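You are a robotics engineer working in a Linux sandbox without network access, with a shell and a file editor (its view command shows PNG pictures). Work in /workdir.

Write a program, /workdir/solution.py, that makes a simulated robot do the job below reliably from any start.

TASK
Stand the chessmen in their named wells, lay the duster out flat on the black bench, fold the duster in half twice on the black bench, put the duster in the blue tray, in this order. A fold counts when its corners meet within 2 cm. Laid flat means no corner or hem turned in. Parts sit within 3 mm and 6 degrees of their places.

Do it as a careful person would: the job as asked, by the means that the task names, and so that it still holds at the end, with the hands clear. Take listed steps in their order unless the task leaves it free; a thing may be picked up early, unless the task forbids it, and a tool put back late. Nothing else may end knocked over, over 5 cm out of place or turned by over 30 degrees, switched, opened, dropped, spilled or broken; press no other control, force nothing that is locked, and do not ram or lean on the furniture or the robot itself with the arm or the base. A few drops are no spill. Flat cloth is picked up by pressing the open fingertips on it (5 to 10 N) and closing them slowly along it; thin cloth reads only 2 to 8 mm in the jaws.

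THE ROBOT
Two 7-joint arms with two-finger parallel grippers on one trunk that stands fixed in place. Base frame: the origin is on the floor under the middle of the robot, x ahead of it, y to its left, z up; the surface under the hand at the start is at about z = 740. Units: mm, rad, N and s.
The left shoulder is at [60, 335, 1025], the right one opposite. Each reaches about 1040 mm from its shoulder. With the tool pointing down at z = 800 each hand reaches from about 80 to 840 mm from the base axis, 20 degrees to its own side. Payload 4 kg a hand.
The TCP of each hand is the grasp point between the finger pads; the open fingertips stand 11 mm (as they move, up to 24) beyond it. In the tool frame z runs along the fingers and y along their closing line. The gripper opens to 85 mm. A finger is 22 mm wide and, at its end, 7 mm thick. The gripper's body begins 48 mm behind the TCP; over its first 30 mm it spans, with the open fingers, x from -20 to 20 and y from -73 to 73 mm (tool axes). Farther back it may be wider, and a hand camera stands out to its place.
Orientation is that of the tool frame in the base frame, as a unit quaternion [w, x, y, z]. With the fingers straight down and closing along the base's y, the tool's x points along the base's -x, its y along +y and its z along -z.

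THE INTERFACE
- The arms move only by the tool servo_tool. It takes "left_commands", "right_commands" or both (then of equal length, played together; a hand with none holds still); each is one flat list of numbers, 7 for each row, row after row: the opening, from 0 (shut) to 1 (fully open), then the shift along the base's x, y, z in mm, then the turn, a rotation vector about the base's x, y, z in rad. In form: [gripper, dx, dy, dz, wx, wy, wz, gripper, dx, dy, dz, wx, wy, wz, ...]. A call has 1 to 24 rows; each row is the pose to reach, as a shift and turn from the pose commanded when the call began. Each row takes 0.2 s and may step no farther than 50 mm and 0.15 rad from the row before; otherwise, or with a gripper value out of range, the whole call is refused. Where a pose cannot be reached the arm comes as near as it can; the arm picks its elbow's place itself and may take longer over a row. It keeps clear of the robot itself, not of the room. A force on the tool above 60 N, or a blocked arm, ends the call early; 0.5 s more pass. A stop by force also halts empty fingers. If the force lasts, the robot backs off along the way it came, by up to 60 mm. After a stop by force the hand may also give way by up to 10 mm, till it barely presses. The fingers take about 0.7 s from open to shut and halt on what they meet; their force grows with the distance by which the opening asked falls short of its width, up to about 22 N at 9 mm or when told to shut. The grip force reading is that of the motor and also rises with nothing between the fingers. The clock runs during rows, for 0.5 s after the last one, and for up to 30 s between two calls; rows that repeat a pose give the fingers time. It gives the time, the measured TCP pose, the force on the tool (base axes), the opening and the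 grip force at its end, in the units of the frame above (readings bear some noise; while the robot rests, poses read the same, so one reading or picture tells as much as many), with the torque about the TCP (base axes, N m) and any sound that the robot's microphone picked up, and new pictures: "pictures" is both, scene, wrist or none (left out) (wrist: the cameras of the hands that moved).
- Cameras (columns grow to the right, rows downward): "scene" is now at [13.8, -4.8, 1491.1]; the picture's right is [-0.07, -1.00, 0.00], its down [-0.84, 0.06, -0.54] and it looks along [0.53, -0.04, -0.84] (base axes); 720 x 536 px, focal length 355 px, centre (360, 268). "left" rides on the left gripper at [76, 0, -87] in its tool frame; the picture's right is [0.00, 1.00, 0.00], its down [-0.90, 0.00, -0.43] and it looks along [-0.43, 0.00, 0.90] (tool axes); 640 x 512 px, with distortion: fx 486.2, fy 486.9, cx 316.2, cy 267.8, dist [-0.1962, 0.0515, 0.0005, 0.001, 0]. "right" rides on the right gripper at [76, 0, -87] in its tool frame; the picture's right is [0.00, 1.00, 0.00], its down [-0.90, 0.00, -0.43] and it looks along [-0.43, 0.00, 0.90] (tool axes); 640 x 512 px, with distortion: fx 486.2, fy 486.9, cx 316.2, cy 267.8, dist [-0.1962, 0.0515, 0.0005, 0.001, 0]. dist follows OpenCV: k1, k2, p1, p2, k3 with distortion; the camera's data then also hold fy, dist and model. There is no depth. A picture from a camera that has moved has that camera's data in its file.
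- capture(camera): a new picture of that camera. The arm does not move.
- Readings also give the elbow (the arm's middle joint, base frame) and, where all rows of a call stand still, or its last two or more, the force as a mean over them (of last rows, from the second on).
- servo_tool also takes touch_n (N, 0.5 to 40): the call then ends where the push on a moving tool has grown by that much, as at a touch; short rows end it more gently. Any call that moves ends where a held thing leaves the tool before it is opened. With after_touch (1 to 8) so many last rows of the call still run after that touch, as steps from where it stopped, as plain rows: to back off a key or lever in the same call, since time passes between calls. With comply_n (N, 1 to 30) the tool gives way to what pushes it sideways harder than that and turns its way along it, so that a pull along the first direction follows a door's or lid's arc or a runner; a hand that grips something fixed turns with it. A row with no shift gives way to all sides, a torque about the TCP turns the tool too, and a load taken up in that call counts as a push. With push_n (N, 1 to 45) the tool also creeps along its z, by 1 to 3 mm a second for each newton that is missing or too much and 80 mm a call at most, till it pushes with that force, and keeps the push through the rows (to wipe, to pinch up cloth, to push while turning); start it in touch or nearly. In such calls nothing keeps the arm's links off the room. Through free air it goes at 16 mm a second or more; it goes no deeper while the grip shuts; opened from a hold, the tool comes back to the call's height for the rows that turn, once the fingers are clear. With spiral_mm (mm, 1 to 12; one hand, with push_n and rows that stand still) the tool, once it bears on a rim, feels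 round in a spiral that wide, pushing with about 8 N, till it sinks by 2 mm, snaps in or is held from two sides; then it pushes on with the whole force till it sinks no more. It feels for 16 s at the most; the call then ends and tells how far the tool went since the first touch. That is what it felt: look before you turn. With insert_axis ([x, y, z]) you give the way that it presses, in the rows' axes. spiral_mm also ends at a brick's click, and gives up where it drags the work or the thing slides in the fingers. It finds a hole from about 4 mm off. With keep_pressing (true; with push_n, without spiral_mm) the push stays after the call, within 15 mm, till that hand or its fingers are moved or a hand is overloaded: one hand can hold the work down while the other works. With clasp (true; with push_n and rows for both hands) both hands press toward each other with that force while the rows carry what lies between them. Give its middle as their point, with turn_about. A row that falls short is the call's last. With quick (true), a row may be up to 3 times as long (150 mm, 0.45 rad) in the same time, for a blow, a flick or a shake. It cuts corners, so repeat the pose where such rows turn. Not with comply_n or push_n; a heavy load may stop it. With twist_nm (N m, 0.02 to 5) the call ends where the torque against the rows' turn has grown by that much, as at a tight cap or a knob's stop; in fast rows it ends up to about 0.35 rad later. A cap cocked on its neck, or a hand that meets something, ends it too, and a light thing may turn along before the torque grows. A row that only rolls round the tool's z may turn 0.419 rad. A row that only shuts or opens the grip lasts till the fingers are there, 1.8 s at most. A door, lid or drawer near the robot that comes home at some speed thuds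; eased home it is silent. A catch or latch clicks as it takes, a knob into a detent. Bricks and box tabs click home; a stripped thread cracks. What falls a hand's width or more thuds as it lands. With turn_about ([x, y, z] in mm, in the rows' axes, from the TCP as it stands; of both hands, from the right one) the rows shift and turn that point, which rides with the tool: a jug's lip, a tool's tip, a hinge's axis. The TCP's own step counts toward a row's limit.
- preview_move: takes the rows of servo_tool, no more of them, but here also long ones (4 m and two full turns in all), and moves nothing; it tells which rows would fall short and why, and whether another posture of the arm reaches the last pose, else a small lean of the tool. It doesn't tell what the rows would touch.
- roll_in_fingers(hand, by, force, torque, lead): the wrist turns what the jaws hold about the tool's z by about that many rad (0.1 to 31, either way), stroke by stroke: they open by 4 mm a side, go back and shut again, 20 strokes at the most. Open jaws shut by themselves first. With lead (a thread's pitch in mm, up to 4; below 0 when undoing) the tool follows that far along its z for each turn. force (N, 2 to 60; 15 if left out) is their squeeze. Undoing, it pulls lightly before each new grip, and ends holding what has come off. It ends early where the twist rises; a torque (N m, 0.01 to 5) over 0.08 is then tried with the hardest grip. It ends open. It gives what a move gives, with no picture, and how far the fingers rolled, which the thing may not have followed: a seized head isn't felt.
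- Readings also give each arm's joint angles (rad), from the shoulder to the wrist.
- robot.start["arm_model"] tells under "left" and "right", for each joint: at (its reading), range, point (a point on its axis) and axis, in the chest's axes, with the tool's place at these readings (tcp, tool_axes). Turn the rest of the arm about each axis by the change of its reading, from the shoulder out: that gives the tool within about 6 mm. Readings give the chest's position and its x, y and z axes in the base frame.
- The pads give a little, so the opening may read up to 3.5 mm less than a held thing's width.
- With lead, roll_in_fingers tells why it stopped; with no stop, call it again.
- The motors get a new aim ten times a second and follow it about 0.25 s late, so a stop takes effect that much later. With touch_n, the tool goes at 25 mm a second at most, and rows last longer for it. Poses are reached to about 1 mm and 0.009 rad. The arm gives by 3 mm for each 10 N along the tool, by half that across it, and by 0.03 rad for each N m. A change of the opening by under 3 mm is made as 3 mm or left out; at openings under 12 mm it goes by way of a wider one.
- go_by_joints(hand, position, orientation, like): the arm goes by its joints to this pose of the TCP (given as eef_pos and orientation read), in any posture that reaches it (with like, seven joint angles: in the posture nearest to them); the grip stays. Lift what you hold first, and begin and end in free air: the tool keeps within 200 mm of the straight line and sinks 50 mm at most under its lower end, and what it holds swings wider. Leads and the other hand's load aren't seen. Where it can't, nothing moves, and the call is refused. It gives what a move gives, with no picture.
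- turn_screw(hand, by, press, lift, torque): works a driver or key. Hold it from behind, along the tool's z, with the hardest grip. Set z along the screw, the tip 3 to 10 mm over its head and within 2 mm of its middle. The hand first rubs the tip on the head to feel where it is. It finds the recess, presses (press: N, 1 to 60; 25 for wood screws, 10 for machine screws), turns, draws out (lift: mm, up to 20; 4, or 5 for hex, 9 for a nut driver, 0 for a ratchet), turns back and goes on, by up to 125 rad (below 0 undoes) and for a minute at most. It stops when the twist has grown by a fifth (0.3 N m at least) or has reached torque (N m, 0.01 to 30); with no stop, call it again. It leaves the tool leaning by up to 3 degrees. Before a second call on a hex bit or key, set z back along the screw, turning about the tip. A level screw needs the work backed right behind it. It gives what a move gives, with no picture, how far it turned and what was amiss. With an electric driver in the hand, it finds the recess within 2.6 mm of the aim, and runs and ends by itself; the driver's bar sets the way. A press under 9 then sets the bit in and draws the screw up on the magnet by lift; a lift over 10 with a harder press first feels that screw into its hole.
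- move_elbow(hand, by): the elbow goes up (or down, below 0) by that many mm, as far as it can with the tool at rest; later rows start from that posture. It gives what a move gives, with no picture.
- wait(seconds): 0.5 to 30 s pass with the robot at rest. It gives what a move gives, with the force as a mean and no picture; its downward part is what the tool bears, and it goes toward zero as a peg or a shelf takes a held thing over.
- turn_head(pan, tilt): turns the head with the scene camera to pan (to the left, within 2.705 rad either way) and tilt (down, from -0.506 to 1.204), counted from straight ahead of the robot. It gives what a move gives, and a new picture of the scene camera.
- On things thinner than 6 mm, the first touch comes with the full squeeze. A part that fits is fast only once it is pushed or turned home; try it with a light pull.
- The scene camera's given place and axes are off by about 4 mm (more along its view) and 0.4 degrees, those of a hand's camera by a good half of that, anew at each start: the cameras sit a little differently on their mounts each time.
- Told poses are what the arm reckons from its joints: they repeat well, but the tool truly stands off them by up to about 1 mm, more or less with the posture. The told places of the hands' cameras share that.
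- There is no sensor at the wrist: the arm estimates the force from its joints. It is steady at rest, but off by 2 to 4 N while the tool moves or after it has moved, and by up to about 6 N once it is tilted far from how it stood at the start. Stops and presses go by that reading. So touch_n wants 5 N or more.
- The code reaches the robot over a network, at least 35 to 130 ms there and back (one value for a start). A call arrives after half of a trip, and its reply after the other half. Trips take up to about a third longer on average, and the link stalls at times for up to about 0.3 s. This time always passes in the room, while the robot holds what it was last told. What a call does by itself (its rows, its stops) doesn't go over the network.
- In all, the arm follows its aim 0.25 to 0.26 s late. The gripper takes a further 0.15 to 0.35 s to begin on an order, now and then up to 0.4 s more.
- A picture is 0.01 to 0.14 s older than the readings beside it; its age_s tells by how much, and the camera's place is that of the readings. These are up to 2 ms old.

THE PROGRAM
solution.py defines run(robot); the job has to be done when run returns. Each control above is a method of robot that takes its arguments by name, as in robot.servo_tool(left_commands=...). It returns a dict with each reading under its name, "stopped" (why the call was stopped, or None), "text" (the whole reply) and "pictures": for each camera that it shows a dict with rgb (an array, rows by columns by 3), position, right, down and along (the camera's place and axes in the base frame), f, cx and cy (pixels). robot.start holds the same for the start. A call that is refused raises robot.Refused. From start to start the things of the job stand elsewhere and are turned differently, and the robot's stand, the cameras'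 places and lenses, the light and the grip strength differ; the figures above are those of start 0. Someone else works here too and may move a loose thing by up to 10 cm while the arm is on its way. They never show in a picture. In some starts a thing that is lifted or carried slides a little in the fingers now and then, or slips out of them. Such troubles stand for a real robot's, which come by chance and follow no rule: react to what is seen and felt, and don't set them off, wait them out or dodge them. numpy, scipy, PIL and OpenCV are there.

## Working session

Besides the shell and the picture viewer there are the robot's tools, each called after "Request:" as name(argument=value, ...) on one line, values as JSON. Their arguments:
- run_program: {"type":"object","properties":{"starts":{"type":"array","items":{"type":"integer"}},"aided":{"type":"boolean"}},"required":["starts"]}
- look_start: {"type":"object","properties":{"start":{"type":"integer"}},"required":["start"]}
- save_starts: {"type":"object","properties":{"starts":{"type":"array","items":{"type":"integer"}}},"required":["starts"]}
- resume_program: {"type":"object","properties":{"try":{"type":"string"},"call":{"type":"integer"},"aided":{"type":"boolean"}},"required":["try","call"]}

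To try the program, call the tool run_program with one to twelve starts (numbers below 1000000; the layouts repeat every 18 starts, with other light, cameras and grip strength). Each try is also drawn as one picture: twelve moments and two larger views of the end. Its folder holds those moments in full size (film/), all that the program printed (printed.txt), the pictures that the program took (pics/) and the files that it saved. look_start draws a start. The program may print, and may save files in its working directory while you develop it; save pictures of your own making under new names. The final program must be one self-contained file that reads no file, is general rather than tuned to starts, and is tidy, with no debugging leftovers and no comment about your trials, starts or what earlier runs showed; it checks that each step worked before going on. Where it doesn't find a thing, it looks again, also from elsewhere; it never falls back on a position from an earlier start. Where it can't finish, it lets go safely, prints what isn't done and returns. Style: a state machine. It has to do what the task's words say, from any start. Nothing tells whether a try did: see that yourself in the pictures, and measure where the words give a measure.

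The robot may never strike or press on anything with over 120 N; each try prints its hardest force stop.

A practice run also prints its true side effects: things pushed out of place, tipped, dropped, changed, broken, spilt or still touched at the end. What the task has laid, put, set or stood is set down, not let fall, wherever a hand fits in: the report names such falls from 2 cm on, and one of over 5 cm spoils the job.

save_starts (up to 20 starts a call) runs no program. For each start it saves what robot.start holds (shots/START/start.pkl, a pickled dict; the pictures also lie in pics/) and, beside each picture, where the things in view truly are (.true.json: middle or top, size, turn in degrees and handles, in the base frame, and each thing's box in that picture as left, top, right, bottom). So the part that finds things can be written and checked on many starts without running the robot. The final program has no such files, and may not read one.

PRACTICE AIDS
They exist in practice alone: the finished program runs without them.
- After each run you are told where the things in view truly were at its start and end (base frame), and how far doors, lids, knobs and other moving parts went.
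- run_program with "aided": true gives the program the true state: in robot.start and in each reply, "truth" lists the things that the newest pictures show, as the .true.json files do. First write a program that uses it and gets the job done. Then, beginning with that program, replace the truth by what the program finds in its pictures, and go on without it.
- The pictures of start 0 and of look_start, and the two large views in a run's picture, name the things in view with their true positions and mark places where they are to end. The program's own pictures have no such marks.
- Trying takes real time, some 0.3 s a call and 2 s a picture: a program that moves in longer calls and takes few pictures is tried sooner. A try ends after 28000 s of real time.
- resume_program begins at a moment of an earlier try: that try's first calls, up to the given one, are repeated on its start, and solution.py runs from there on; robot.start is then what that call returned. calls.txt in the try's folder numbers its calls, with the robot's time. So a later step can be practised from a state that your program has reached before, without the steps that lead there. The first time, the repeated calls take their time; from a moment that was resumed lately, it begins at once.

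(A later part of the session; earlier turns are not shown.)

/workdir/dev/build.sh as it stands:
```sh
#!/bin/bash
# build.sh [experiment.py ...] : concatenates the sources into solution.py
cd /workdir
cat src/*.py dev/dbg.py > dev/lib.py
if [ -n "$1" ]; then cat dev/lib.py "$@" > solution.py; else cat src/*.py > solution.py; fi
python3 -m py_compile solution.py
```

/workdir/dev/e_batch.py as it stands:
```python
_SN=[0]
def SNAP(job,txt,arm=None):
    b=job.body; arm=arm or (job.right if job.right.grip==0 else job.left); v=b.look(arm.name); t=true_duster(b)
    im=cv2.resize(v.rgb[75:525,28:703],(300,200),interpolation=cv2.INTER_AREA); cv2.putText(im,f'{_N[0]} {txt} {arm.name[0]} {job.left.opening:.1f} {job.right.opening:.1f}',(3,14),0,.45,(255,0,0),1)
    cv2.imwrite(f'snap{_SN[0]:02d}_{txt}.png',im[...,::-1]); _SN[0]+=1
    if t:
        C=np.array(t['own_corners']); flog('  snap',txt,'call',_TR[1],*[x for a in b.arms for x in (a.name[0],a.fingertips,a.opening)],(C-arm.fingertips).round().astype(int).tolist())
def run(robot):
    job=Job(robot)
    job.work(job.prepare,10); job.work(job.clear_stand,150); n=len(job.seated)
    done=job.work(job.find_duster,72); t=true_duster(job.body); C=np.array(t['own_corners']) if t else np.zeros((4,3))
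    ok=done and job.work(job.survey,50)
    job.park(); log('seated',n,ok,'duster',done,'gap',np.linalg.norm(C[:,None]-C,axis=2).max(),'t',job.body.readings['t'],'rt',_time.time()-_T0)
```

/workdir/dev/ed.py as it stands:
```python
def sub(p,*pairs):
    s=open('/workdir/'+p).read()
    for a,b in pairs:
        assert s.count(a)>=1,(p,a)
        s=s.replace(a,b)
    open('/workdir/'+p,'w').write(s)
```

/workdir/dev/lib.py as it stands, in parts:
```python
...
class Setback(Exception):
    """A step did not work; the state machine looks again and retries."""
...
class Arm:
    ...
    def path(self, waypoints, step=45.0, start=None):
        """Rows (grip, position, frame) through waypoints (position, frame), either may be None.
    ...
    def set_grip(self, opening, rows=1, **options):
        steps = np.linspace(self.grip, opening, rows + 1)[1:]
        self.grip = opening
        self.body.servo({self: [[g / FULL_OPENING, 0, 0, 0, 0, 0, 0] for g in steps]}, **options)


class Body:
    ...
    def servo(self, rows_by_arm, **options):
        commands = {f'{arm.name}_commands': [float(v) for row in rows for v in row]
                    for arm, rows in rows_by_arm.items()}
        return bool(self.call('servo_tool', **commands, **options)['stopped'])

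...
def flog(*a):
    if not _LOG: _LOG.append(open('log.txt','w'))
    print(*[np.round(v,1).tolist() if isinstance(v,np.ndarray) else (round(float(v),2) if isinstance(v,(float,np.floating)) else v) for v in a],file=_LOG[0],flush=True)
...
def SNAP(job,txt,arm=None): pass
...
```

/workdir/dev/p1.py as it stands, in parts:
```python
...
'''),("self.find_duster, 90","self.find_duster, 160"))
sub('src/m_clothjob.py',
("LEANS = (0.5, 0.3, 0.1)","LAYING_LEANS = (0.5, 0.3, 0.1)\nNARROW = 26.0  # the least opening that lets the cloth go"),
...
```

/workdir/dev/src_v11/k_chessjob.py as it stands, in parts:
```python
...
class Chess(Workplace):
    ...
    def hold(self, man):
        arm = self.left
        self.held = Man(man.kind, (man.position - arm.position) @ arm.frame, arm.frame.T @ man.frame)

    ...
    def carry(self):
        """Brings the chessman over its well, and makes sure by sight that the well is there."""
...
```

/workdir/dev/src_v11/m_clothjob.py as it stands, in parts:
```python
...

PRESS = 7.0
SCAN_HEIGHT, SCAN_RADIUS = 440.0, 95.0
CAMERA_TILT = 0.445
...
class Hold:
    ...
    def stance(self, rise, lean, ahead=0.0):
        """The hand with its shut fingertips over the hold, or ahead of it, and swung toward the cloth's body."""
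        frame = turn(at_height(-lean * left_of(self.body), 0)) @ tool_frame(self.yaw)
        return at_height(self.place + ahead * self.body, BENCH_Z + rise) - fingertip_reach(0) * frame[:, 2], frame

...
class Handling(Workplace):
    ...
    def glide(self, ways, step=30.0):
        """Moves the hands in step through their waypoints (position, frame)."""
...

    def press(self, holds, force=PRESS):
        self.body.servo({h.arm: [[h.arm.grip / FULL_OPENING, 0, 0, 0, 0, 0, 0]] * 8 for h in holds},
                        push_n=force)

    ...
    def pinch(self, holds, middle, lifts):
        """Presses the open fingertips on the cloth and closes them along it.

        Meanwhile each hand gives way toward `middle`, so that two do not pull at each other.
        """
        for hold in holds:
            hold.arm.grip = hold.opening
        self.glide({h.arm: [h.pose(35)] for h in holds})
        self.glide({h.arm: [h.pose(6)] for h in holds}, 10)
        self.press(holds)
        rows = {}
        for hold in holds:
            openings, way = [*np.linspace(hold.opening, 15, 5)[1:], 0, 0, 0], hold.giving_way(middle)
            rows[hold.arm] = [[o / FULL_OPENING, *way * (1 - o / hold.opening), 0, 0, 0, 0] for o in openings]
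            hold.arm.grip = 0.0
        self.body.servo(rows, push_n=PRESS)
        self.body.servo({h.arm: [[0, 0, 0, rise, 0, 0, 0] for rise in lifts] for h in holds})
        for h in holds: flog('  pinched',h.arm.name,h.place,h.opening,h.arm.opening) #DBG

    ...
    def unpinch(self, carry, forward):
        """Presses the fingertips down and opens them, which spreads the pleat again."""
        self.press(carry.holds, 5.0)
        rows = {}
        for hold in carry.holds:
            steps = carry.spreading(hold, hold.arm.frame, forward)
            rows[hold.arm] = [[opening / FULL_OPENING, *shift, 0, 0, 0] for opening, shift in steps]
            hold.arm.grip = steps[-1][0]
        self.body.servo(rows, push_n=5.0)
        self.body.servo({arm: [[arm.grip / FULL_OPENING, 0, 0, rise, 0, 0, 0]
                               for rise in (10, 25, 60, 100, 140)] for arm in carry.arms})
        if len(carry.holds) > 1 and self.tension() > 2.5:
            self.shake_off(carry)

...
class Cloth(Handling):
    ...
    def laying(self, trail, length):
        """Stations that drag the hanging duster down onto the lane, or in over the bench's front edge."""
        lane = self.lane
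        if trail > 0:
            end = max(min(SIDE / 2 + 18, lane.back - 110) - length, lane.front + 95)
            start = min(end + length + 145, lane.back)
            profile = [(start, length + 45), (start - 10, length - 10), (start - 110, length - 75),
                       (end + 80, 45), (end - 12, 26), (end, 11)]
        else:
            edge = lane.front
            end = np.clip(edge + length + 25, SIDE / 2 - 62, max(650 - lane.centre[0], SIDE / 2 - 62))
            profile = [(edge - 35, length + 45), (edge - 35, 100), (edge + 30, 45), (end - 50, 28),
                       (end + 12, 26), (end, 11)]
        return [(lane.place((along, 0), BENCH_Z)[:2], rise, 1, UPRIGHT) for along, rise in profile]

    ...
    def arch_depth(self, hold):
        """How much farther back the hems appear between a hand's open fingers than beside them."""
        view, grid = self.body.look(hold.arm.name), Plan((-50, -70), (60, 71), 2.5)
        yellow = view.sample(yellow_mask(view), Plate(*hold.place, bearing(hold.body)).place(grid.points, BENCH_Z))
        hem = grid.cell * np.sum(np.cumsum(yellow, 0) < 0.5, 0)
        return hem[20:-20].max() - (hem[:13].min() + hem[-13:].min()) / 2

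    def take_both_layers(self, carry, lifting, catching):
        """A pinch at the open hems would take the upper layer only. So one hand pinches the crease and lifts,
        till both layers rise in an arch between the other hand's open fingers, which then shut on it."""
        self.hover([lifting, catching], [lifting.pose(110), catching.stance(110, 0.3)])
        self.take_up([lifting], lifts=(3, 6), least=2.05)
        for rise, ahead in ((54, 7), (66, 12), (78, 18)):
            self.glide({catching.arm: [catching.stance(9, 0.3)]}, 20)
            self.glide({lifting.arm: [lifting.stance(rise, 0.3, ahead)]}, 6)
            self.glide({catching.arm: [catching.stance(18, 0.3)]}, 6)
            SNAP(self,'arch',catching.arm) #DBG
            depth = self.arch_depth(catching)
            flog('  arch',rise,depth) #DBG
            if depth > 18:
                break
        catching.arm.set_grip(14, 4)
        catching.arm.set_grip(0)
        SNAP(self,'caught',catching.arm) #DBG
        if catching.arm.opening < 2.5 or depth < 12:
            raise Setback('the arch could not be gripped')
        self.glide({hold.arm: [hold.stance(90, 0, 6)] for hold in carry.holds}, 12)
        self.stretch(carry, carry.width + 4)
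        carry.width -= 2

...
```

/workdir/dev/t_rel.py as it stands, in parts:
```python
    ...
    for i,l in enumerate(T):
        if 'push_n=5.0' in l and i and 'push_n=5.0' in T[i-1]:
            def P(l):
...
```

```bash
cd /workdir && cp -r src dev/src_v11b 2>/dev/null; python3 - <<'EOF'
import sys; sys.path.insert(0,'dev')
from ed import sub
sub('src/m_clothjob.py',
("PRESS = 7.0\n","PINCH_PRESS, RELEASE_PRESS = 7.0, 8.5\n"),
("def press(self, holds, force=PRESS):","def press(self, holds, force):"),
("        self.press(holds)\n","        self.press(holds, PINCH_PRESS)\n"),
("self.body.servo(rows, push_n=PRESS)","self.body.servo(rows, push_n=PINCH_PRESS)"),
("self.press(carry.holds, 5.0)","self.press(carry.holds, RELEASE_PRESS)"),
("self.body.servo(rows, push_n=5.0)","self.body.servo(rows, push_n=RELEASE_PRESS)"),
("(end - 12, 26), (end, 11)]","(end - 12, 26), (end, 7)]"),
("(end + 12, 26), (end, 11)]","(end + 12, 26), (end, 7)]"),
('''        for rise, ahead in ((54, 7), (66, 12), (78, 18)):
            self.glide({catching.arm: [catching.stance(9, 0.3)]}, 20)
            self.glide({lifting.arm: [lifting.stance(rise, 0.3, ahead)]}, 6)
            self.glide({catching.arm: [catching.stance(18, 0.3)]}, 6)
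            SNAP(self,'arch',catching.arm) #DBG
            depth = self.arch_depth(catching)
            flog('  arch',rise,depth) #DBG
            if depth > 18:
                break
        catching.arm.set_grip(14, 4)
        catching.arm.set_grip(0)
        SNAP(self,'caught',catching.arm) #DBG
        if catching.arm.opening < 2.5 or depth < 12:
            raise Setback('the arch could not be gripped')
''','''        for rise, ahead, least_depth in ((54, 7, 18), (66, 12, 18), (78, 18, 26)):
            self.glide({catching.arm: [catching.stance(9, 0.3)]}, 20)
            self.glide({lifting.arm: [lifting.stance(rise, 0.3, ahead)]}, 6)
            if self.catch_arch(catching, least_depth):
                break
        else:
            self.glide({lifting.arm: [lifting.stance(8, 0)]}, 10)
            lifting.arm.set_grip(lifting.opening, 4)
            raise Setback('the arch could not be gripped')
'''),
('''    def take_both_layers(self''','''    def catch_arch(self, hold, least_depth):
        """Shuts the fingers on the arch if it is there, lower down if it is low. Tells whether they have both layers."""
        self.glide({hold.arm: [hold.stance(18, 0.3)]}, 6)
        SNAP(self,'arch',hold.arm) #DBG
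        depth = self.arch_depth(hold)
        flog('  arch',least_depth,depth) #DBG
        if depth < least_depth:
            return False
        if depth < 26:
            self.glide({hold.arm: [hold.stance(12, 0.3)]}, 6)
        hold.arm.set_grip(14, 4)
        hold.arm.set_grip(0)
        SNAP(self,'caught',hold.arm) #DBG
        if hold.arm.opening < 3.0:
            hold.arm.set_grip(hold.opening)
        return hold.arm.grip == 0

    def take_both_layers(self'''))
EOF
grep -n "push_n" src/*.py; sed -i "s/'push_n=5.0' in l and i and 'push_n=5.0' in T\[i-1\]/re.search('push_n=(5.0|8.5)',l) and i and re.search('push_n=(5.0|8.5)',T[i-1])/" dev/t_rel.py; cat src/k_chessjob.py
```

```text
src/m_clothjob.py:311:                        push_n=force)
src/m_clothjob.py:343:        self.body.servo(rows, push_n=PINCH_PRESS)
src/m_clothjob.py:420:        self.body.servo(rows, push_n=RELEASE_PRESS)


# ---------------------------------------------------------------- standing the chessmen

PAD_HALF_LENGTH = 19.0
GRASP_LEANS = np.radians([0, 10, -10, 20, -20, 30, -30])
FALLEN_GRASPS = [*itertools.product((0, np.pi), np.radians([0, 20, -20, 35, -35, 42, -42, -48, -55])),
                 *itertools.product((np.pi / 2, -np.pi / 2), np.radians([0, 15, -15]))]
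FOOT, ABOVE_WELL = (-1.0, 20.0), (7.5, 100.0)


def standing_grasp(man, offset, lean):
    """The hand's pose, and the width in it, for holding a standing chessman by its head.

    `offset` is the hand's turn from the chessman's facing.
    """
    frame = tool_frame(man.facing + offset, lean)
    pad_middle = man.place([0, 0, man.kind.grip_height])
    return pad_middle - (fingertip_reach(man.kind.width) - PAD_HALF_LENGTH) * frame[:, 2], frame, man.kind.width


def can_right(man, frame, margin=0.0):
    """Whether a hand in this frame stays off the bench when it stands the chessman up."""
    along, _, toward_foot = -man.frame[:, 2] @ frame
    return toward_foot > (0.55 if along > 0 else 0.38) + margin


def fallen_grasp(man, offset, lean):
    """The hand's pose, and the width in it, for holding a fallen chessman.

    `offset` is the hand's turn from the way to the foot. The pads' lowest corner goes just past the
    chessman's axis: under its head if the hand can stand it up, else at its waist.
    """
    frame, kind = tool_frame(bearing(-man.frame[:, 2]) + offset, lean), man.kind
    corner = man.place([0, 0, kind.grip_height - 8 if can_right(man, frame, 0.12) else kind.height / 2])
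    offsets = man.place(kind.points) - corner
    across = offsets[np.abs(offsets @ np.cross(UP, frame[:, 1])) < 17] @ frame[:, 1]
    corner += (across.max() + across.min()) / 2 * frame[:, 1]
    corner[2] = max(corner[2] - 11, STAND_TOP + 3 if corner[2] > STAND_TOP + 2 else BENCH_Z + 1.5)
    return corner - 11 * np.sign(lean) * frame[:, 0] - fingertip_reach(np.ptp(across)) * frame[:, 2], frame, np.ptp(across)


def grasp_pose(man, offset, lean):
    return (standing_grasp if man.upright else fallen_grasp)(man, offset, lean)


class Chess(Workplace):
    """States that stand the chessmen in their wells. The left hand does this work."""

    def __init__(self, robot):
        super().__init__(robot)
        self.man = self.grasp = None    # the chessman to take next, and how
        self.well = self.facing = None  # where it goes, and how it is turned there
        self.held = None                # the chessman in the fingers, in the tool frame

    def survey(self):
        return self.look_closer(self.survey_bench())

    def look_closer(self, stand_seen):
        if not stand_seen and not self.labels:
            raise Setback('the stand is not to be seen')
        return self.inspect if self.labels else self.calibrate

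    def find_stand(self, view, hidden):
        """Fits the stand to a hand camera's view, where it was or else nearby; tells whether it could."""
        seen = PlateView(Stand, view, hidden)
        stand = seen.fit(self.stand, (4, 2, 1.5))
        if stand.support < 0.75:
            guess, _ = search_stand(view, ~seen.clear, self.stand.centre - 130, self.stand.centre + 130)
            stand = max(stand, seen.locate(guess), key=lambda plate: plate.support)
        flog('  stand',stand.pose[:2],np.degrees(stand.yaw),stand.support) #DBG
        if stand.support > 0.6:
            self.stand = stand
        return stand.support > 0.6

    def calibrate(self):
        """Measures the stand and the hand camera's mounting from all round, and reads the labels."""
        arm, stand, views = self.left, self.stand, []
        arm.set_grip(FULL_OPENING)
        base = bearing(stand.centre - arm.shoulder[:2]) + 0.1 * self.whim()
        for roll, distance in ((0.8, 270), (2.35, 240), (3.9, 270), (5.45, 240)):
            yaws = base + roll + np.array([0, 0.3, -0.3, 0.6, -0.6])
            poses = self.look_poses(arm, stand.place((0, 0)), distance, 0.36, yaws)
            if not poses:
                continue
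            self.travel(arm, *poses[0][1:])
            view = self.body.look('left')
            seen = PlateView(Stand, view, fingers_in(view, arm))
            guess, _ = search_stand(view, ~seen.clear, stand.centre - 120, stand.centre + 120)
            found = seen.locate(guess, free_height=3)
            flog('calib view',found.pose[:2],np.degrees(found.yaw),found.support) #DBG
            if found.support > 0.6:
                if np.linalg.norm(found.centre - stand.centre) > 14:
                    views = []
                self.stand = stand = found
                views.append(seen)
        if len(views) < 3:
            raise Setback('the stand could not be measured')
        error, stand, gap = calibrate_camera(views, stand)
        labels, match = read_labels(views, stand)
        flog('calib',np.round(error[:3],2).tolist(),np.degrees(error[3:]).round(2).tolist(),stand.pose[:2],np.degrees(stand.yaw),'gap',gap,labels,match) #DBG
        if gap > 0.8 or match < 0.15:
            raise Setback('the stand could not be read')
        self.body.mount_errors['left'], self.stand, self.labels = error, stand, labels
        return self.identify

    def inspect(self):
        """Looks down on the stand to see which wells have their chessmen. Ends the work if all have."""
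        sight = self.look_down(self.left, self.stand.place((0, 0)), 330)
        if not sight or not self.find_stand(*sight):
            raise Setback('the stand could not be measured')
        red = RedView(*sight)
        self.seated = {well for well in range(len(WELLS)) if self.stands_in(well, red)}
        self.loose = [man for man in self.loose if self.well_under(man) not in self.seated]
        self.note_red(*sight)
        return self.identify if len(self.seated) < len(WELLS) else None

    def well_under(self, man):
        """The well that a chessman stands in, if it is one with its name."""
        gaps = np.linalg.norm((self.stand.place(WELLS, WELL_FLOOR) - man.position) / [2.5, 2.5, 4], axis=1)
        well = int(gaps.argmin())
        return well if gaps[well] < 1 and man.frame[2, 2] > 0.995 and self.labels[well] == man.kind.name else None

    def stands_in(self, well, red):
        man = self.seated_man(well)
        seen = min((fit_man(man.moved(0, angle * UP), [red], SLIDING, heights=ABOVE_WELL)
                    for angle in (0, np.pi)[:1 + man.kind.flat]), key=lambda fit: fit.misfit)
        flog('  in well',well,seen.position-man.position,seen.misfit,'t',self.body.readings['t'],'rt',_time.time()-_T0) #DBG
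        return seen.misfit < 0.55 and self.well_under(seen) == well

    def red_view(self, but=None):
        """What the hand sees of red things; with a chessman as `but`, the others count as hiding it."""
        view = self.body.look('left')
        hidden = fingers_in(view, self.left) | yellow_mask(view)
        return RedView(view, hidden | self.known_red(view, 1, but) if but else hidden)

    def identify(self):
        """Looks at the red things from the side, to tell which chessmen they are and how they stand."""
        known, tried = len(self.men), []
        while untried := [spot for spot in self.spots if all(spot is not other for other in tried)]:
            tried.append(min(untried, key=lambda spot: np.linalg.norm(spot - self.left.position[:2])))
            self.look_round(tried[-1])
        if len(self.men) >= len(WELLS):
            self.spots = []
        elif len(self.men) > known:
            return self.survey
        elif self.failures < 3:
            raise Setback('not all the chessmen are found')
        return self.choose

    def look_round(self, spot):
        """Looks at a red thing from one side after another, till it is recognised."""
        arm, views, yaws = self.left, [], []
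        arm.grip = FULL_OPENING
        others = np.reshape([man.middle[:2] for man in self.men] + [s for s in self.spots if s is not spot], (-1, 2))

        def cost(pose):
            offsets = (others - spot) @ turn_z(pose[0])[:2, :2]
            crowding = np.sum((np.abs(offsets[:, 0]) < 115) * np.maximum(42 - np.abs(offsets[:, 1]), 0))
            repeating = sum(60 * max(1.3 - abs(wrap(pose[0] - yaw)), 0) for yaw in yaws)
            return crowding + repeating + 3 * self.effort(arm, *pose[1:]) + 5 * self.whim()

        poses = self.look_poses(arm, at_height(spot, BENCH_Z + 30), 260, 0.8, np.arange(24) * np.pi / 12)
        while poses and len(views) < 5 and any(other is spot for other in self.spots):
            yaw, position, frame = min(poses, key=cost)
            self.travel(arm, position, frame)
            yaws.append(yaw)
            views.append(self.red_view())
            self.recognise_standing(views[-1])
            if len(views) > 2 and any(other is spot for other in self.spots):
                self.recognise_together(views, spot)

    def add_man(self, man):
        self.loose = [other for other in self.loose if np.linalg.norm(other.middle - man.middle) > 20]
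        self.spots = [spot for spot in self.spots if np.linalg.norm(spot - man.middle[:2]) > 35]
        if (well := self.well_under(man)) is None:
            self.loose.append(man)
        else:
            self.seated.add(well)

    def recognise_standing(self, red):
        """Adds the chessmen that this view shows standing free."""
        view, known = red.view, self.known_red(red.view, 3)
        for pixels in blobs(red.mask, 300):
            rows = pixels[:, 1], pixels[:, 0]
            offset = view.on_plane(pixels.mean(0), BENCH_Z + 25) - view.position
            if (known[rows].mean() > 0.3 or red.clear[rows].mean() < 0.97 or np.linalg.norm(offset) > 380
                    or np.hypot(*offset[:2]) < -0.7 * offset[2]):
                continue
            places = view.on_plane(pixels, BENCH_Z + 4)[:, :2]
            ranges = np.linalg.norm(places - view.position[:2], axis=1)
            man = beyond_doubt(standing_men([red], at_height(places[ranges < ranges.min() + 26].mean(0), BENCH_Z)))
            if man and grow(silhouette(view, man.parts), 3)[rows].mean() > 0.97:
                self.add_man(man)

    def recognise_together(self, views, spot):
        """Adds the chessmen near a spot that several views show, in whatever pose; drops an empty spot."""
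        views = [RedView(red.view, ~grow(red.clear, 3) | self.known_red(red.view, 1)) for red in views]
        lumps = [lump for lump in red_lumps(views, spot)
                 if all(np.linalg.norm(lump[0] - man.middle) > 20 for man in self.men)]
        flog('  lumps',spot,[(np.round(a).tolist(),np.round(b,2).tolist()) for a,b in lumps]) #DBG
        for middle, axis in lumps:
            floor = STAND_TOP if self.stand.distance(middle) < 0 else BENCH_Z
            man = (middle[2] > floor + 17 and beyond_doubt(standing_men(views, at_height(middle, floor)))
                   or beyond_doubt(fallen_men(views, middle, axis)))
            if man:
                self.add_man(man)
        if not lumps:
            self.spots = [other for other in self.spots if other is not spot]

    def free_wells(self, man):
        return [well for well, name in enumerate(self.labels) if name == man.kind.name and well not in self.seated]

    def choose(self):
        """Picks the next chessman, its well and the way to hold it: fallen ones first, then as the leaflet shows."""
        if len(self.seated) == len(WELLS):
            return self.inspect
        fallen = [man for man in self.loose if not man.upright]
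        groups = [[(*self.plan_righting(man), None, man, None) for man in fallen], self.ways_to_make_room(fallen)]
        groups += [((*self.plan_transfer(man, well), man, well) for man in men for well in self.free_wells(man))
                   for men in ([man for man in self.loose if man.upright and man.kind is kind] for kind in KINDS.values())]
        for options in groups:
            cost, *plan = min(options, key=lambda option: option[0], default=(np.inf,))
            if cost < np.inf:
                self.grasp, self.facing, self.man, self.well = plan
                flog('choose',self.man.kind.name,self.man.position,np.round(self.man.frame[:,2],2).tolist(),'well',self.well,np.degrees(np.array(self.grasp)),self.facing and np.degrees(self.facing),cost,'t',self.body.readings['t']) #DBG
                return self.take
        raise Setback('no chessman that is still wanted can be taken')

    def ways_to_make_room(self, fallen):
        """Plans for putting aside a chessman that keeps the hand from a fallen one."""
        for man, other in itertools.product(self.men, fallen):
            distance = np.linalg.norm((man.middle - other.middle)[:2])
            if man.upright and distance < 75 and self.plan_righting(other, alone=True)[0] < np.inf:
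                costs = self.standing_costs(man, 0, 14, self.obstacles(but=man))
                offset = min(costs, key=costs.get)
                yield costs[offset] + distance, (offset, 0), None, man, None

    def pose_cost(self, position, frame, width, play, points):
        """Low for a hand pose with room around it and in easy reach, also from above."""
        wrist = np.concatenate(hand_corners(position, frame, WRIST_BOXES))
        if (width + play > FULL_OPENING or wrist[:, 2].min() < BENCH_Z + 10
                or not all(self.left.can_reach(position + rise * UP, frame) for rise in (0, 110))):
            return np.inf
        gap, roll = hand_clearance(position, frame, width + play, points), self.left.posture(position, frame)[2]
        return np.inf if gap < 2.5 else 40 / min(gap, 16) + 2 * max(abs(roll - np.pi) - 2.2, 0) + self.whim() / 2

    def standing_costs(self, man, lean, play, points):
        """The cost of each turn of the hand in which it can hold a standing chessman."""
        offsets = np.arange(0, 2 * np.pi, np.pi if man.kind.flat else np.pi / 12)
        return {offset: self.pose_cost(*standing_grasp(man, offset, lean), play, points) for offset in offsets}

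    def plan_righting(self, man, alone=False):
        """The cost of the best grasp of a fallen chessman, or of one that lay `alone` there, and that grasp."""
        points, options = np.zeros((0, 3)) if alone else self.obstacles(but=man), []
        for offset, lean in FALLEN_GRASPS:
            position, frame, width = fallen_grasp(man, offset, lean)
            detour = 0 if can_right(man, frame, 0.12) else 20 + width / 4
            options.append((self.pose_cost(position, frame, width, 14, points) + detour + abs(lean), (offset, lean)))
        return min(options)

    def plan_transfer(self, man, well):
        """The cost of the best grasp, that grasp, and the facing in the well (None if it must be put aside first)."""
        kind, points, best = man.kind, self.obstacles(but=man), (np.inf, None, None)
        for lean in GRASP_LEANS:
            if best[0] < 5 + 12 * abs(lean):
                break
            takes = self.standing_costs(man, lean, 14, points)
            puts = self.standing_costs(self.seated_man(well), lean, 9, points)
            for (a, take), (b, put) in itertools.product(takes.items(), puts.items()):
                cost = take + put + 12 * abs(lean) + 0.3 * abs(wrap(man.facing + a - self.stand.yaw - b))
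                if cost < best[0] and (not kind.facets or abs(wrap(a - b, 2 * np.pi / kind.facets)) < 0.01):
                    best = (cost, (a, lean), b - a)
            if min(takes.values()) + min(puts.values()) + 60 < best[0]:
                best = (min(takes.values()) + min(puts.values()) + 60, (min(takes, key=takes.get), lean), None)
        return best

    def take(self):
        """Closes in on the chessman with a look at each stage, grips it and lifts it."""
        arm, man, kind = self.left, self.man, self.man.kind
        near = kind.height - kind.grip_height + PAD_HALF_LENGTH + 12 if man.upright else 40
        position, frame, width = grasp_pose(man, *self.grasp)
        arm.grip = FULL_OPENING
        self.travel(arm, position + 110 * UP, frame)
        if self.check_place(man, not man.seen_from_above) > 0.25:
            return self.choose
        position, frame, _ = grasp_pose(man, *self.grasp)
        arm.move((position + near * UP, frame), grip=width + 14)
        self.check_place(man)
        position, frame, _ = grasp_pose(man, *self.grasp)
        arm.move((position + near * UP, frame))
        if arm.shift(-near * UP, step=8, touch_n=9):
            raise Setback('the hand met something on the way down')
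        arm.set_grip(width + 3)
        arm.set_grip(0)
        flog('  gripped',arm.opening,width) #DBG
        self.forget(man)
        if not (-4.5 if man.upright else -11) < arm.opening - width < 3.5:
            arm.set_grip(width + 14)
            raise Setback(f'the {kind.name.lower()} is not in the fingers')
        if kind.flat and man.upright:
            man.frame = turn_z(swing_and_yaw(arm.frame)[1] - self.grasp[0])
        self.hold(man.moved(((arm.position - position) @ frame[:, 1]) * frame[:, 1], 0 * UP))
        if man.upright:
            self.check_hold(lifted=False)
        arm.shift(30 * UP, step=15)
        return self.put_aside if self.facing is None else self.carry

    def forget(self, man):
        self.loose = [other for other in self.loose if other is not man]
        self.seated.discard(self.well_under(man))

    def check_place(self, man, find_facing=False):
        """Corrects a chessman's pose by a view from above, or finds that it is gone. Tells by how much it is turned."""
        red = self.red_view(but=man)
        heights = ABOVE_WELL if man.upright and abs(man.position[2] - WELL_FLOOR) < 4 else (-1, 100)
        if man.upright and find_facing:
            seen = min((fit_standing(man.moved(0, angle * UP), [red], heights) for angle in (0, np.pi)[:1 + man.kind.flat]),
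                       key=lambda fit: fit.misfit)
        else:
            seen = fit_man(man, [red], SLIDING if man.upright else SPINNING, heights=heights)
        flog('  hover',seen.position,np.degrees(seen.facing),seen.misfit) #DBG
        if seen.misfit > 0.8 or np.linalg.norm(seen.middle - man.middle) > (5 if man.seen_from_above else 12):
            self.forget(man)
            self.spots.append(man.middle[:2])
            raise Setback(f'the {man.kind.name.lower()} is not where it was')
        turned_by = np.linalg.norm(rotvec_of(seen.frame @ man.frame.T))
        man.position, man.frame, man.seen_from_above = seen.position, seen.frame, True
        return turned_by

    def hold(self, man):
        arm = self.left
        self.held = Man(man.kind, (man.position - arm.position) @ arm.frame, arm.frame.T @ man.frame)

    def in_hand(self):
        arm, held = self.left, self.held
        return Man(held.kind, arm.position + arm.frame @ held.position, arm.frame @ held.frame)

    def check_hold(self, lifted=True):
        """Measures by its foot how the chessman sits in the fingers now, and returns that view."""
        arm, man = self.left, self.in_hand()
        red = self.red_view(but=man)
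        ahead, across, down = ((*way, 0, 0, 0) for way in (*arm.frame.T[:2], -UP))
        seen, sunk = (fit_man(man, [red], [way, across], 4, 0.05, FOOT) for way in (ahead, down))
        hold_log(self,man,seen,sunk) #DBG
        if lifted and man.position[2] - sunk.position[2] > 2.5 and sunk.misfit < seen.misfit + 0.1:
            seen = sunk
        if arm.opening < 4 or 0.6 < seen.misfit < np.inf or np.linalg.norm(seen.position - man.position) > 9:
            raise Setback(f'the {man.kind.name.lower()} has slipped')
        self.hold(seen)
        return red.view

    def holding_pose(self, foot, frame):
        """The hand's pose that brings the held chessman to this pose."""
        hand = frame @ self.held.frame.T
        return foot - hand @ self.held.position, hand

    def over_well(self, height):
        return self.holding_pose(self.stand.place(WELLS[self.well], height), turn_z(self.stand.yaw + self.facing))

    def carry(self):
        """Brings the chessman over its well, and makes sure by sight that the well is there."""
        for height in (45, 110, 45, 110, 45):
            before = self.stand.place(WELLS[self.well])
            self.travel(self.left, *self.over_well(STAND_TOP + height), self.held.envelope, step=35)
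            view = self.check_hold()
            found = self.find_stand(view, fingers_in(view, self.left))
            if found and np.linalg.norm(self.stand.place(WELLS[self.well]) - before) < 5:
                return self.seat
        raise Setback('the stand is not where it was')

    def seat(self):
        """Lines the chessman up just over its well, lowers it till it touches, and lets go if it is in."""
        arm, kind = self.left, self.held.kind
        for attempt in range(3):
            if self.pose_cost(*self.over_well(WELL_FLOOR), kind.width, 9, self.obstacles()) == np.inf:
                raise Setback(f'the {kind.name.lower()} sits badly in the fingers')
            for _ in range(3):
                position, frame = self.over_well(STAND_TOP + 5)
                arm.move((position, frame), step=20)
                self.check_hold()
                if np.linalg.norm(self.over_well(STAND_TOP + 5)[0] - position) < 2:
                    break
            miss = self.stand.place(WELLS[self.well]) - self.in_hand().position
            arm.shift(at_height(miss[:2] + (0, 1.5, -1.5)[attempt] * unit(arm.frame[:2, 0]), 0))
            arm.shift((WELL_FLOOR - 4 - self.in_hand().position[2]) * UP, step=3, touch_n=7)
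            flog('  down',miss,self.in_hand().position-self.stand.place(WELLS[self.well],WELL_FLOOR),arm.opening,self.body.readings['stopped']) #DBG
            if arm.opening < 4:
                raise Setback(f'the {kind.name.lower()} slipped from the fingers')
            if self.in_hand().position[2] < WELL_FLOOR + 4:
                return self.release
            arm.shift(45 * UP, step=15)
            view = self.check_hold()
            self.find_stand(view, fingers_in(view, arm))
        raise Setback(f'the {kind.name.lower()} does not go into its well')

    def open_and_rise(self):
        arm, kind = self.left, self.held.kind
        arm.set_grip(arm.opening + 9)
        self.held = None
        arm.shift((kind.height - kind.grip_height + 70) * UP, step=20)

    def release(self):
        """Lets go of the chessman and looks whether it stands in its well."""
        man = self.seated_man(self.well)
        self.open_and_rise()
        if not self.stands_in(self.well, self.red_view(but=man)):
            raise Setback(f'the {man.kind.name.lower()} is not seen to stand in its well')
        self.seated.add(self.well)
        self.failures = 0
        return self.choose

    def free_poses(self):
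        """Poses in which the hand can set the held chessman on the bench: upright if possible, else as it is."""
        man, points = self.in_hand(), self.obstacles()
        places = Plan((self.front + 60, -150), (680, 560), 30.0).points.reshape(-1, 2)
        room = np.array([np.linalg.norm(points[:, :2] - place, axis=1).min() for place in places])
        order = np.argsort(np.linalg.norm(places - man.middle[:2], axis=1) + 6 * np.maximum(90 - room, 0))
        frame = man.frame
        if can_right(man, self.left.frame):
            frame = turn(unit(np.cross(frame[:, 2], UP)) * np.arccos(np.clip(frame[2, 2], -1, 1))) @ frame
        for place, angle in itertools.product(places[order[room[order] > 58]][:90], np.radians([0, 45, -45, 90, -90, 180])):
            goal = Man(man.kind, np.zeros(3), turn_z(angle) @ frame)
            goal.position = at_height(place - goal.middle[:2], BENCH_Z - np.concatenate(goal.parts)[:, 2].min())
            pose = self.holding_pose(goal.position, goal.frame)
            if self.pose_cost(*pose, self.left.opening, 14, points) < 6 and lowest_point(*pose, self.left.opening) > BENCH_Z - 2:
                yield goal

    def helps(self, man):
        """Whether a chessman in this pose could next be stood in its well, or at least be righted."""
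        if man.upright:
            return any(self.plan_transfer(man, well)[0] < 25 for well in self.free_wells(man))
        return self.plan_righting(man)[0] < 8

    def put_aside(self):
        """Sets the held chessman on a free place, from where it is easier to take."""
        arm, goals = self.left, list(itertools.islice(self.free_poses(), 120))
        if not goals:
            raise Setback(f'there is no place for the {self.held.kind.name.lower()}')
        goal = next(filter(self.helps, goals[:20 if goals[0].upright else 120]), goals[0])
        flog('  aside',goal.position,goal.frame[:,2],np.degrees(goal.facing)) #DBG
        self.travel(arm, *self.holding_pose(goal.position + 25 * UP, goal.frame), self.held.envelope, step=35)
        arm.shift(-33 * UP, step=4, touch_n=7)
        if arm.opening < 4:
            raise Setback(f'the {goal.kind.name.lower()} has slipped')
        self.open_and_rise()
        self.loose.append(goal)
        return self.choose
```

```bash
cd /workdir && sed -i 's/find_duster,72/find_duster,38/' dev/e_batch.py && dev/build.sh dev/e_batch.py && python3 dev/lint.py; python3 dev/dups.py; python3 dev/t_plan.py 062_start60:25 | head -4; cp -r src dev/src_v12
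```

```text
undefined []
attrs ['Refused', 'SimpleNamespace', 'discard', 'format_exc', 'fun', 'time', 'write']
unused ['brief', 'truth', 'crop', 'load_scan', 'dump_views', 'run_view', 'overlay', 'restore', 'sees']
[] {}
unused []
062_start60:25 tray [ 439.3 -430.8    0. ] stand [559.9 172.9   2. ] lane [ 472. -138.    0.] 212.0
[629.  11.] [340.  -5.] joined True 0.5 [3.0, 2.4]
[629.  11.] [ 352. -262.] joined False 24.8 [3.5, inf]
[ 631. -285.] [629.  11.] joined True 3.2 [inf, 1.4]
```

```bash
cd /workdir && ls && python3 -m py_compile solution.py && wc -l solution.py && tail -30 solution.py
```

```text
__pycache__
dev
log.txt
pics
runs
shots
solution.py
src
start0
2985 solution.py
import builtins as _b
def print(*a,**k):
    if not k and a and str(a[0]).startswith(('Setback in','Letting')): return flog(*a) if a[0].startswith('Let') else None
    _b.print(*a,**k)
def save_state(job,state):
    f=lambda a:None if a is None else np.round(np.array(a,float),5).tolist()
    d=dict(call=_TR and _TR[1],state=state.__name__,front=f(job.front),stand=f(job.stand and job.stand.pose),tray=f(job.tray and job.tray.pose),labels=job.labels and list(job.labels),seated=[int(w) for w in job.seated],
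        lane=job.lane and f([*job.lane.pose,job.lane.front,job.lane.back]),creases=f(job.creases),expected=f(job.expected),leaflet=job.leaflet and f(job.leaflet.solid[:2,:2]),mount={k:f(v) for k,v in job.body.mount_errors.items()})
    open('states.txt','a').write(_json.dumps(d)+'\n')
def restore(robot,d):
    job=Job(robot); job.front=d['front']; job.stand=Stand(*d['stand']); job.tray=Tray(*d['tray']); job.labels=d['labels']; job.seated=set(d['seated'])
    if d['lane']: job.lane=Plate(*d['lane'][:3]); job.lane.front,job.lane.back=d['lane'][3:]
    job.creases=[np.array(c) for c in d['creases']]; job.expected=np.array(d['expected']); job.body.mount_errors={k:np.array(v) for k,v in d['mount'].items()}
    if d['leaflet']: job.leaflet=Leaflet(*np.array(d['leaflet']))
    for a in job.body.arms:
        if a.opening<8: a.grip=0.0
    return job
_SN=[0]
def SNAP(job,txt,arm=None):
    b=job.body; arm=arm or (job.right if job.right.grip==0 else job.left); v=b.look(arm.name); t=true_duster(b)
    im=cv2.resize(v.rgb[75:525,28:703],(300,200),interpolation=cv2.INTER_AREA); cv2.putText(im,f'{_N[0]} {txt} {arm.name[0]} {job.left.opening:.1f} {job.right.opening:.1f}',(3,14),0,.45,(255,0,0),1)
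    cv2.imwrite(f'snap{_SN[0]:02d}_{txt}.png',im[...,::-1]); _SN[0]+=1
    if t:
        C=np.array(t['own_corners']); flog('  snap',txt,'call',_TR[1],*[x for a in b.arms for x in (a.name[0],a.fingertips,a.opening)],(C-arm.fingertips).round().astype(int).tolist())
def run(robot):
    job=Job(robot)
    job.work(job.prepare,10); job.work(job.clear_stand,150); n=len(job.seated)
    done=job.work(job.find_duster,38); t=true_duster(job.body); C=np.array(t['own_corners']) if t else np.zeros((4,3))
    ok=done and job.work(job.survey,50)
    job.park(); log('seated',n,ok,'duster',done,'gap',np.linalg.norm(C[:,None]-C,axis=2).max(),'t',job.body.readings['t'],'rt',_time.time()-_T0)
```

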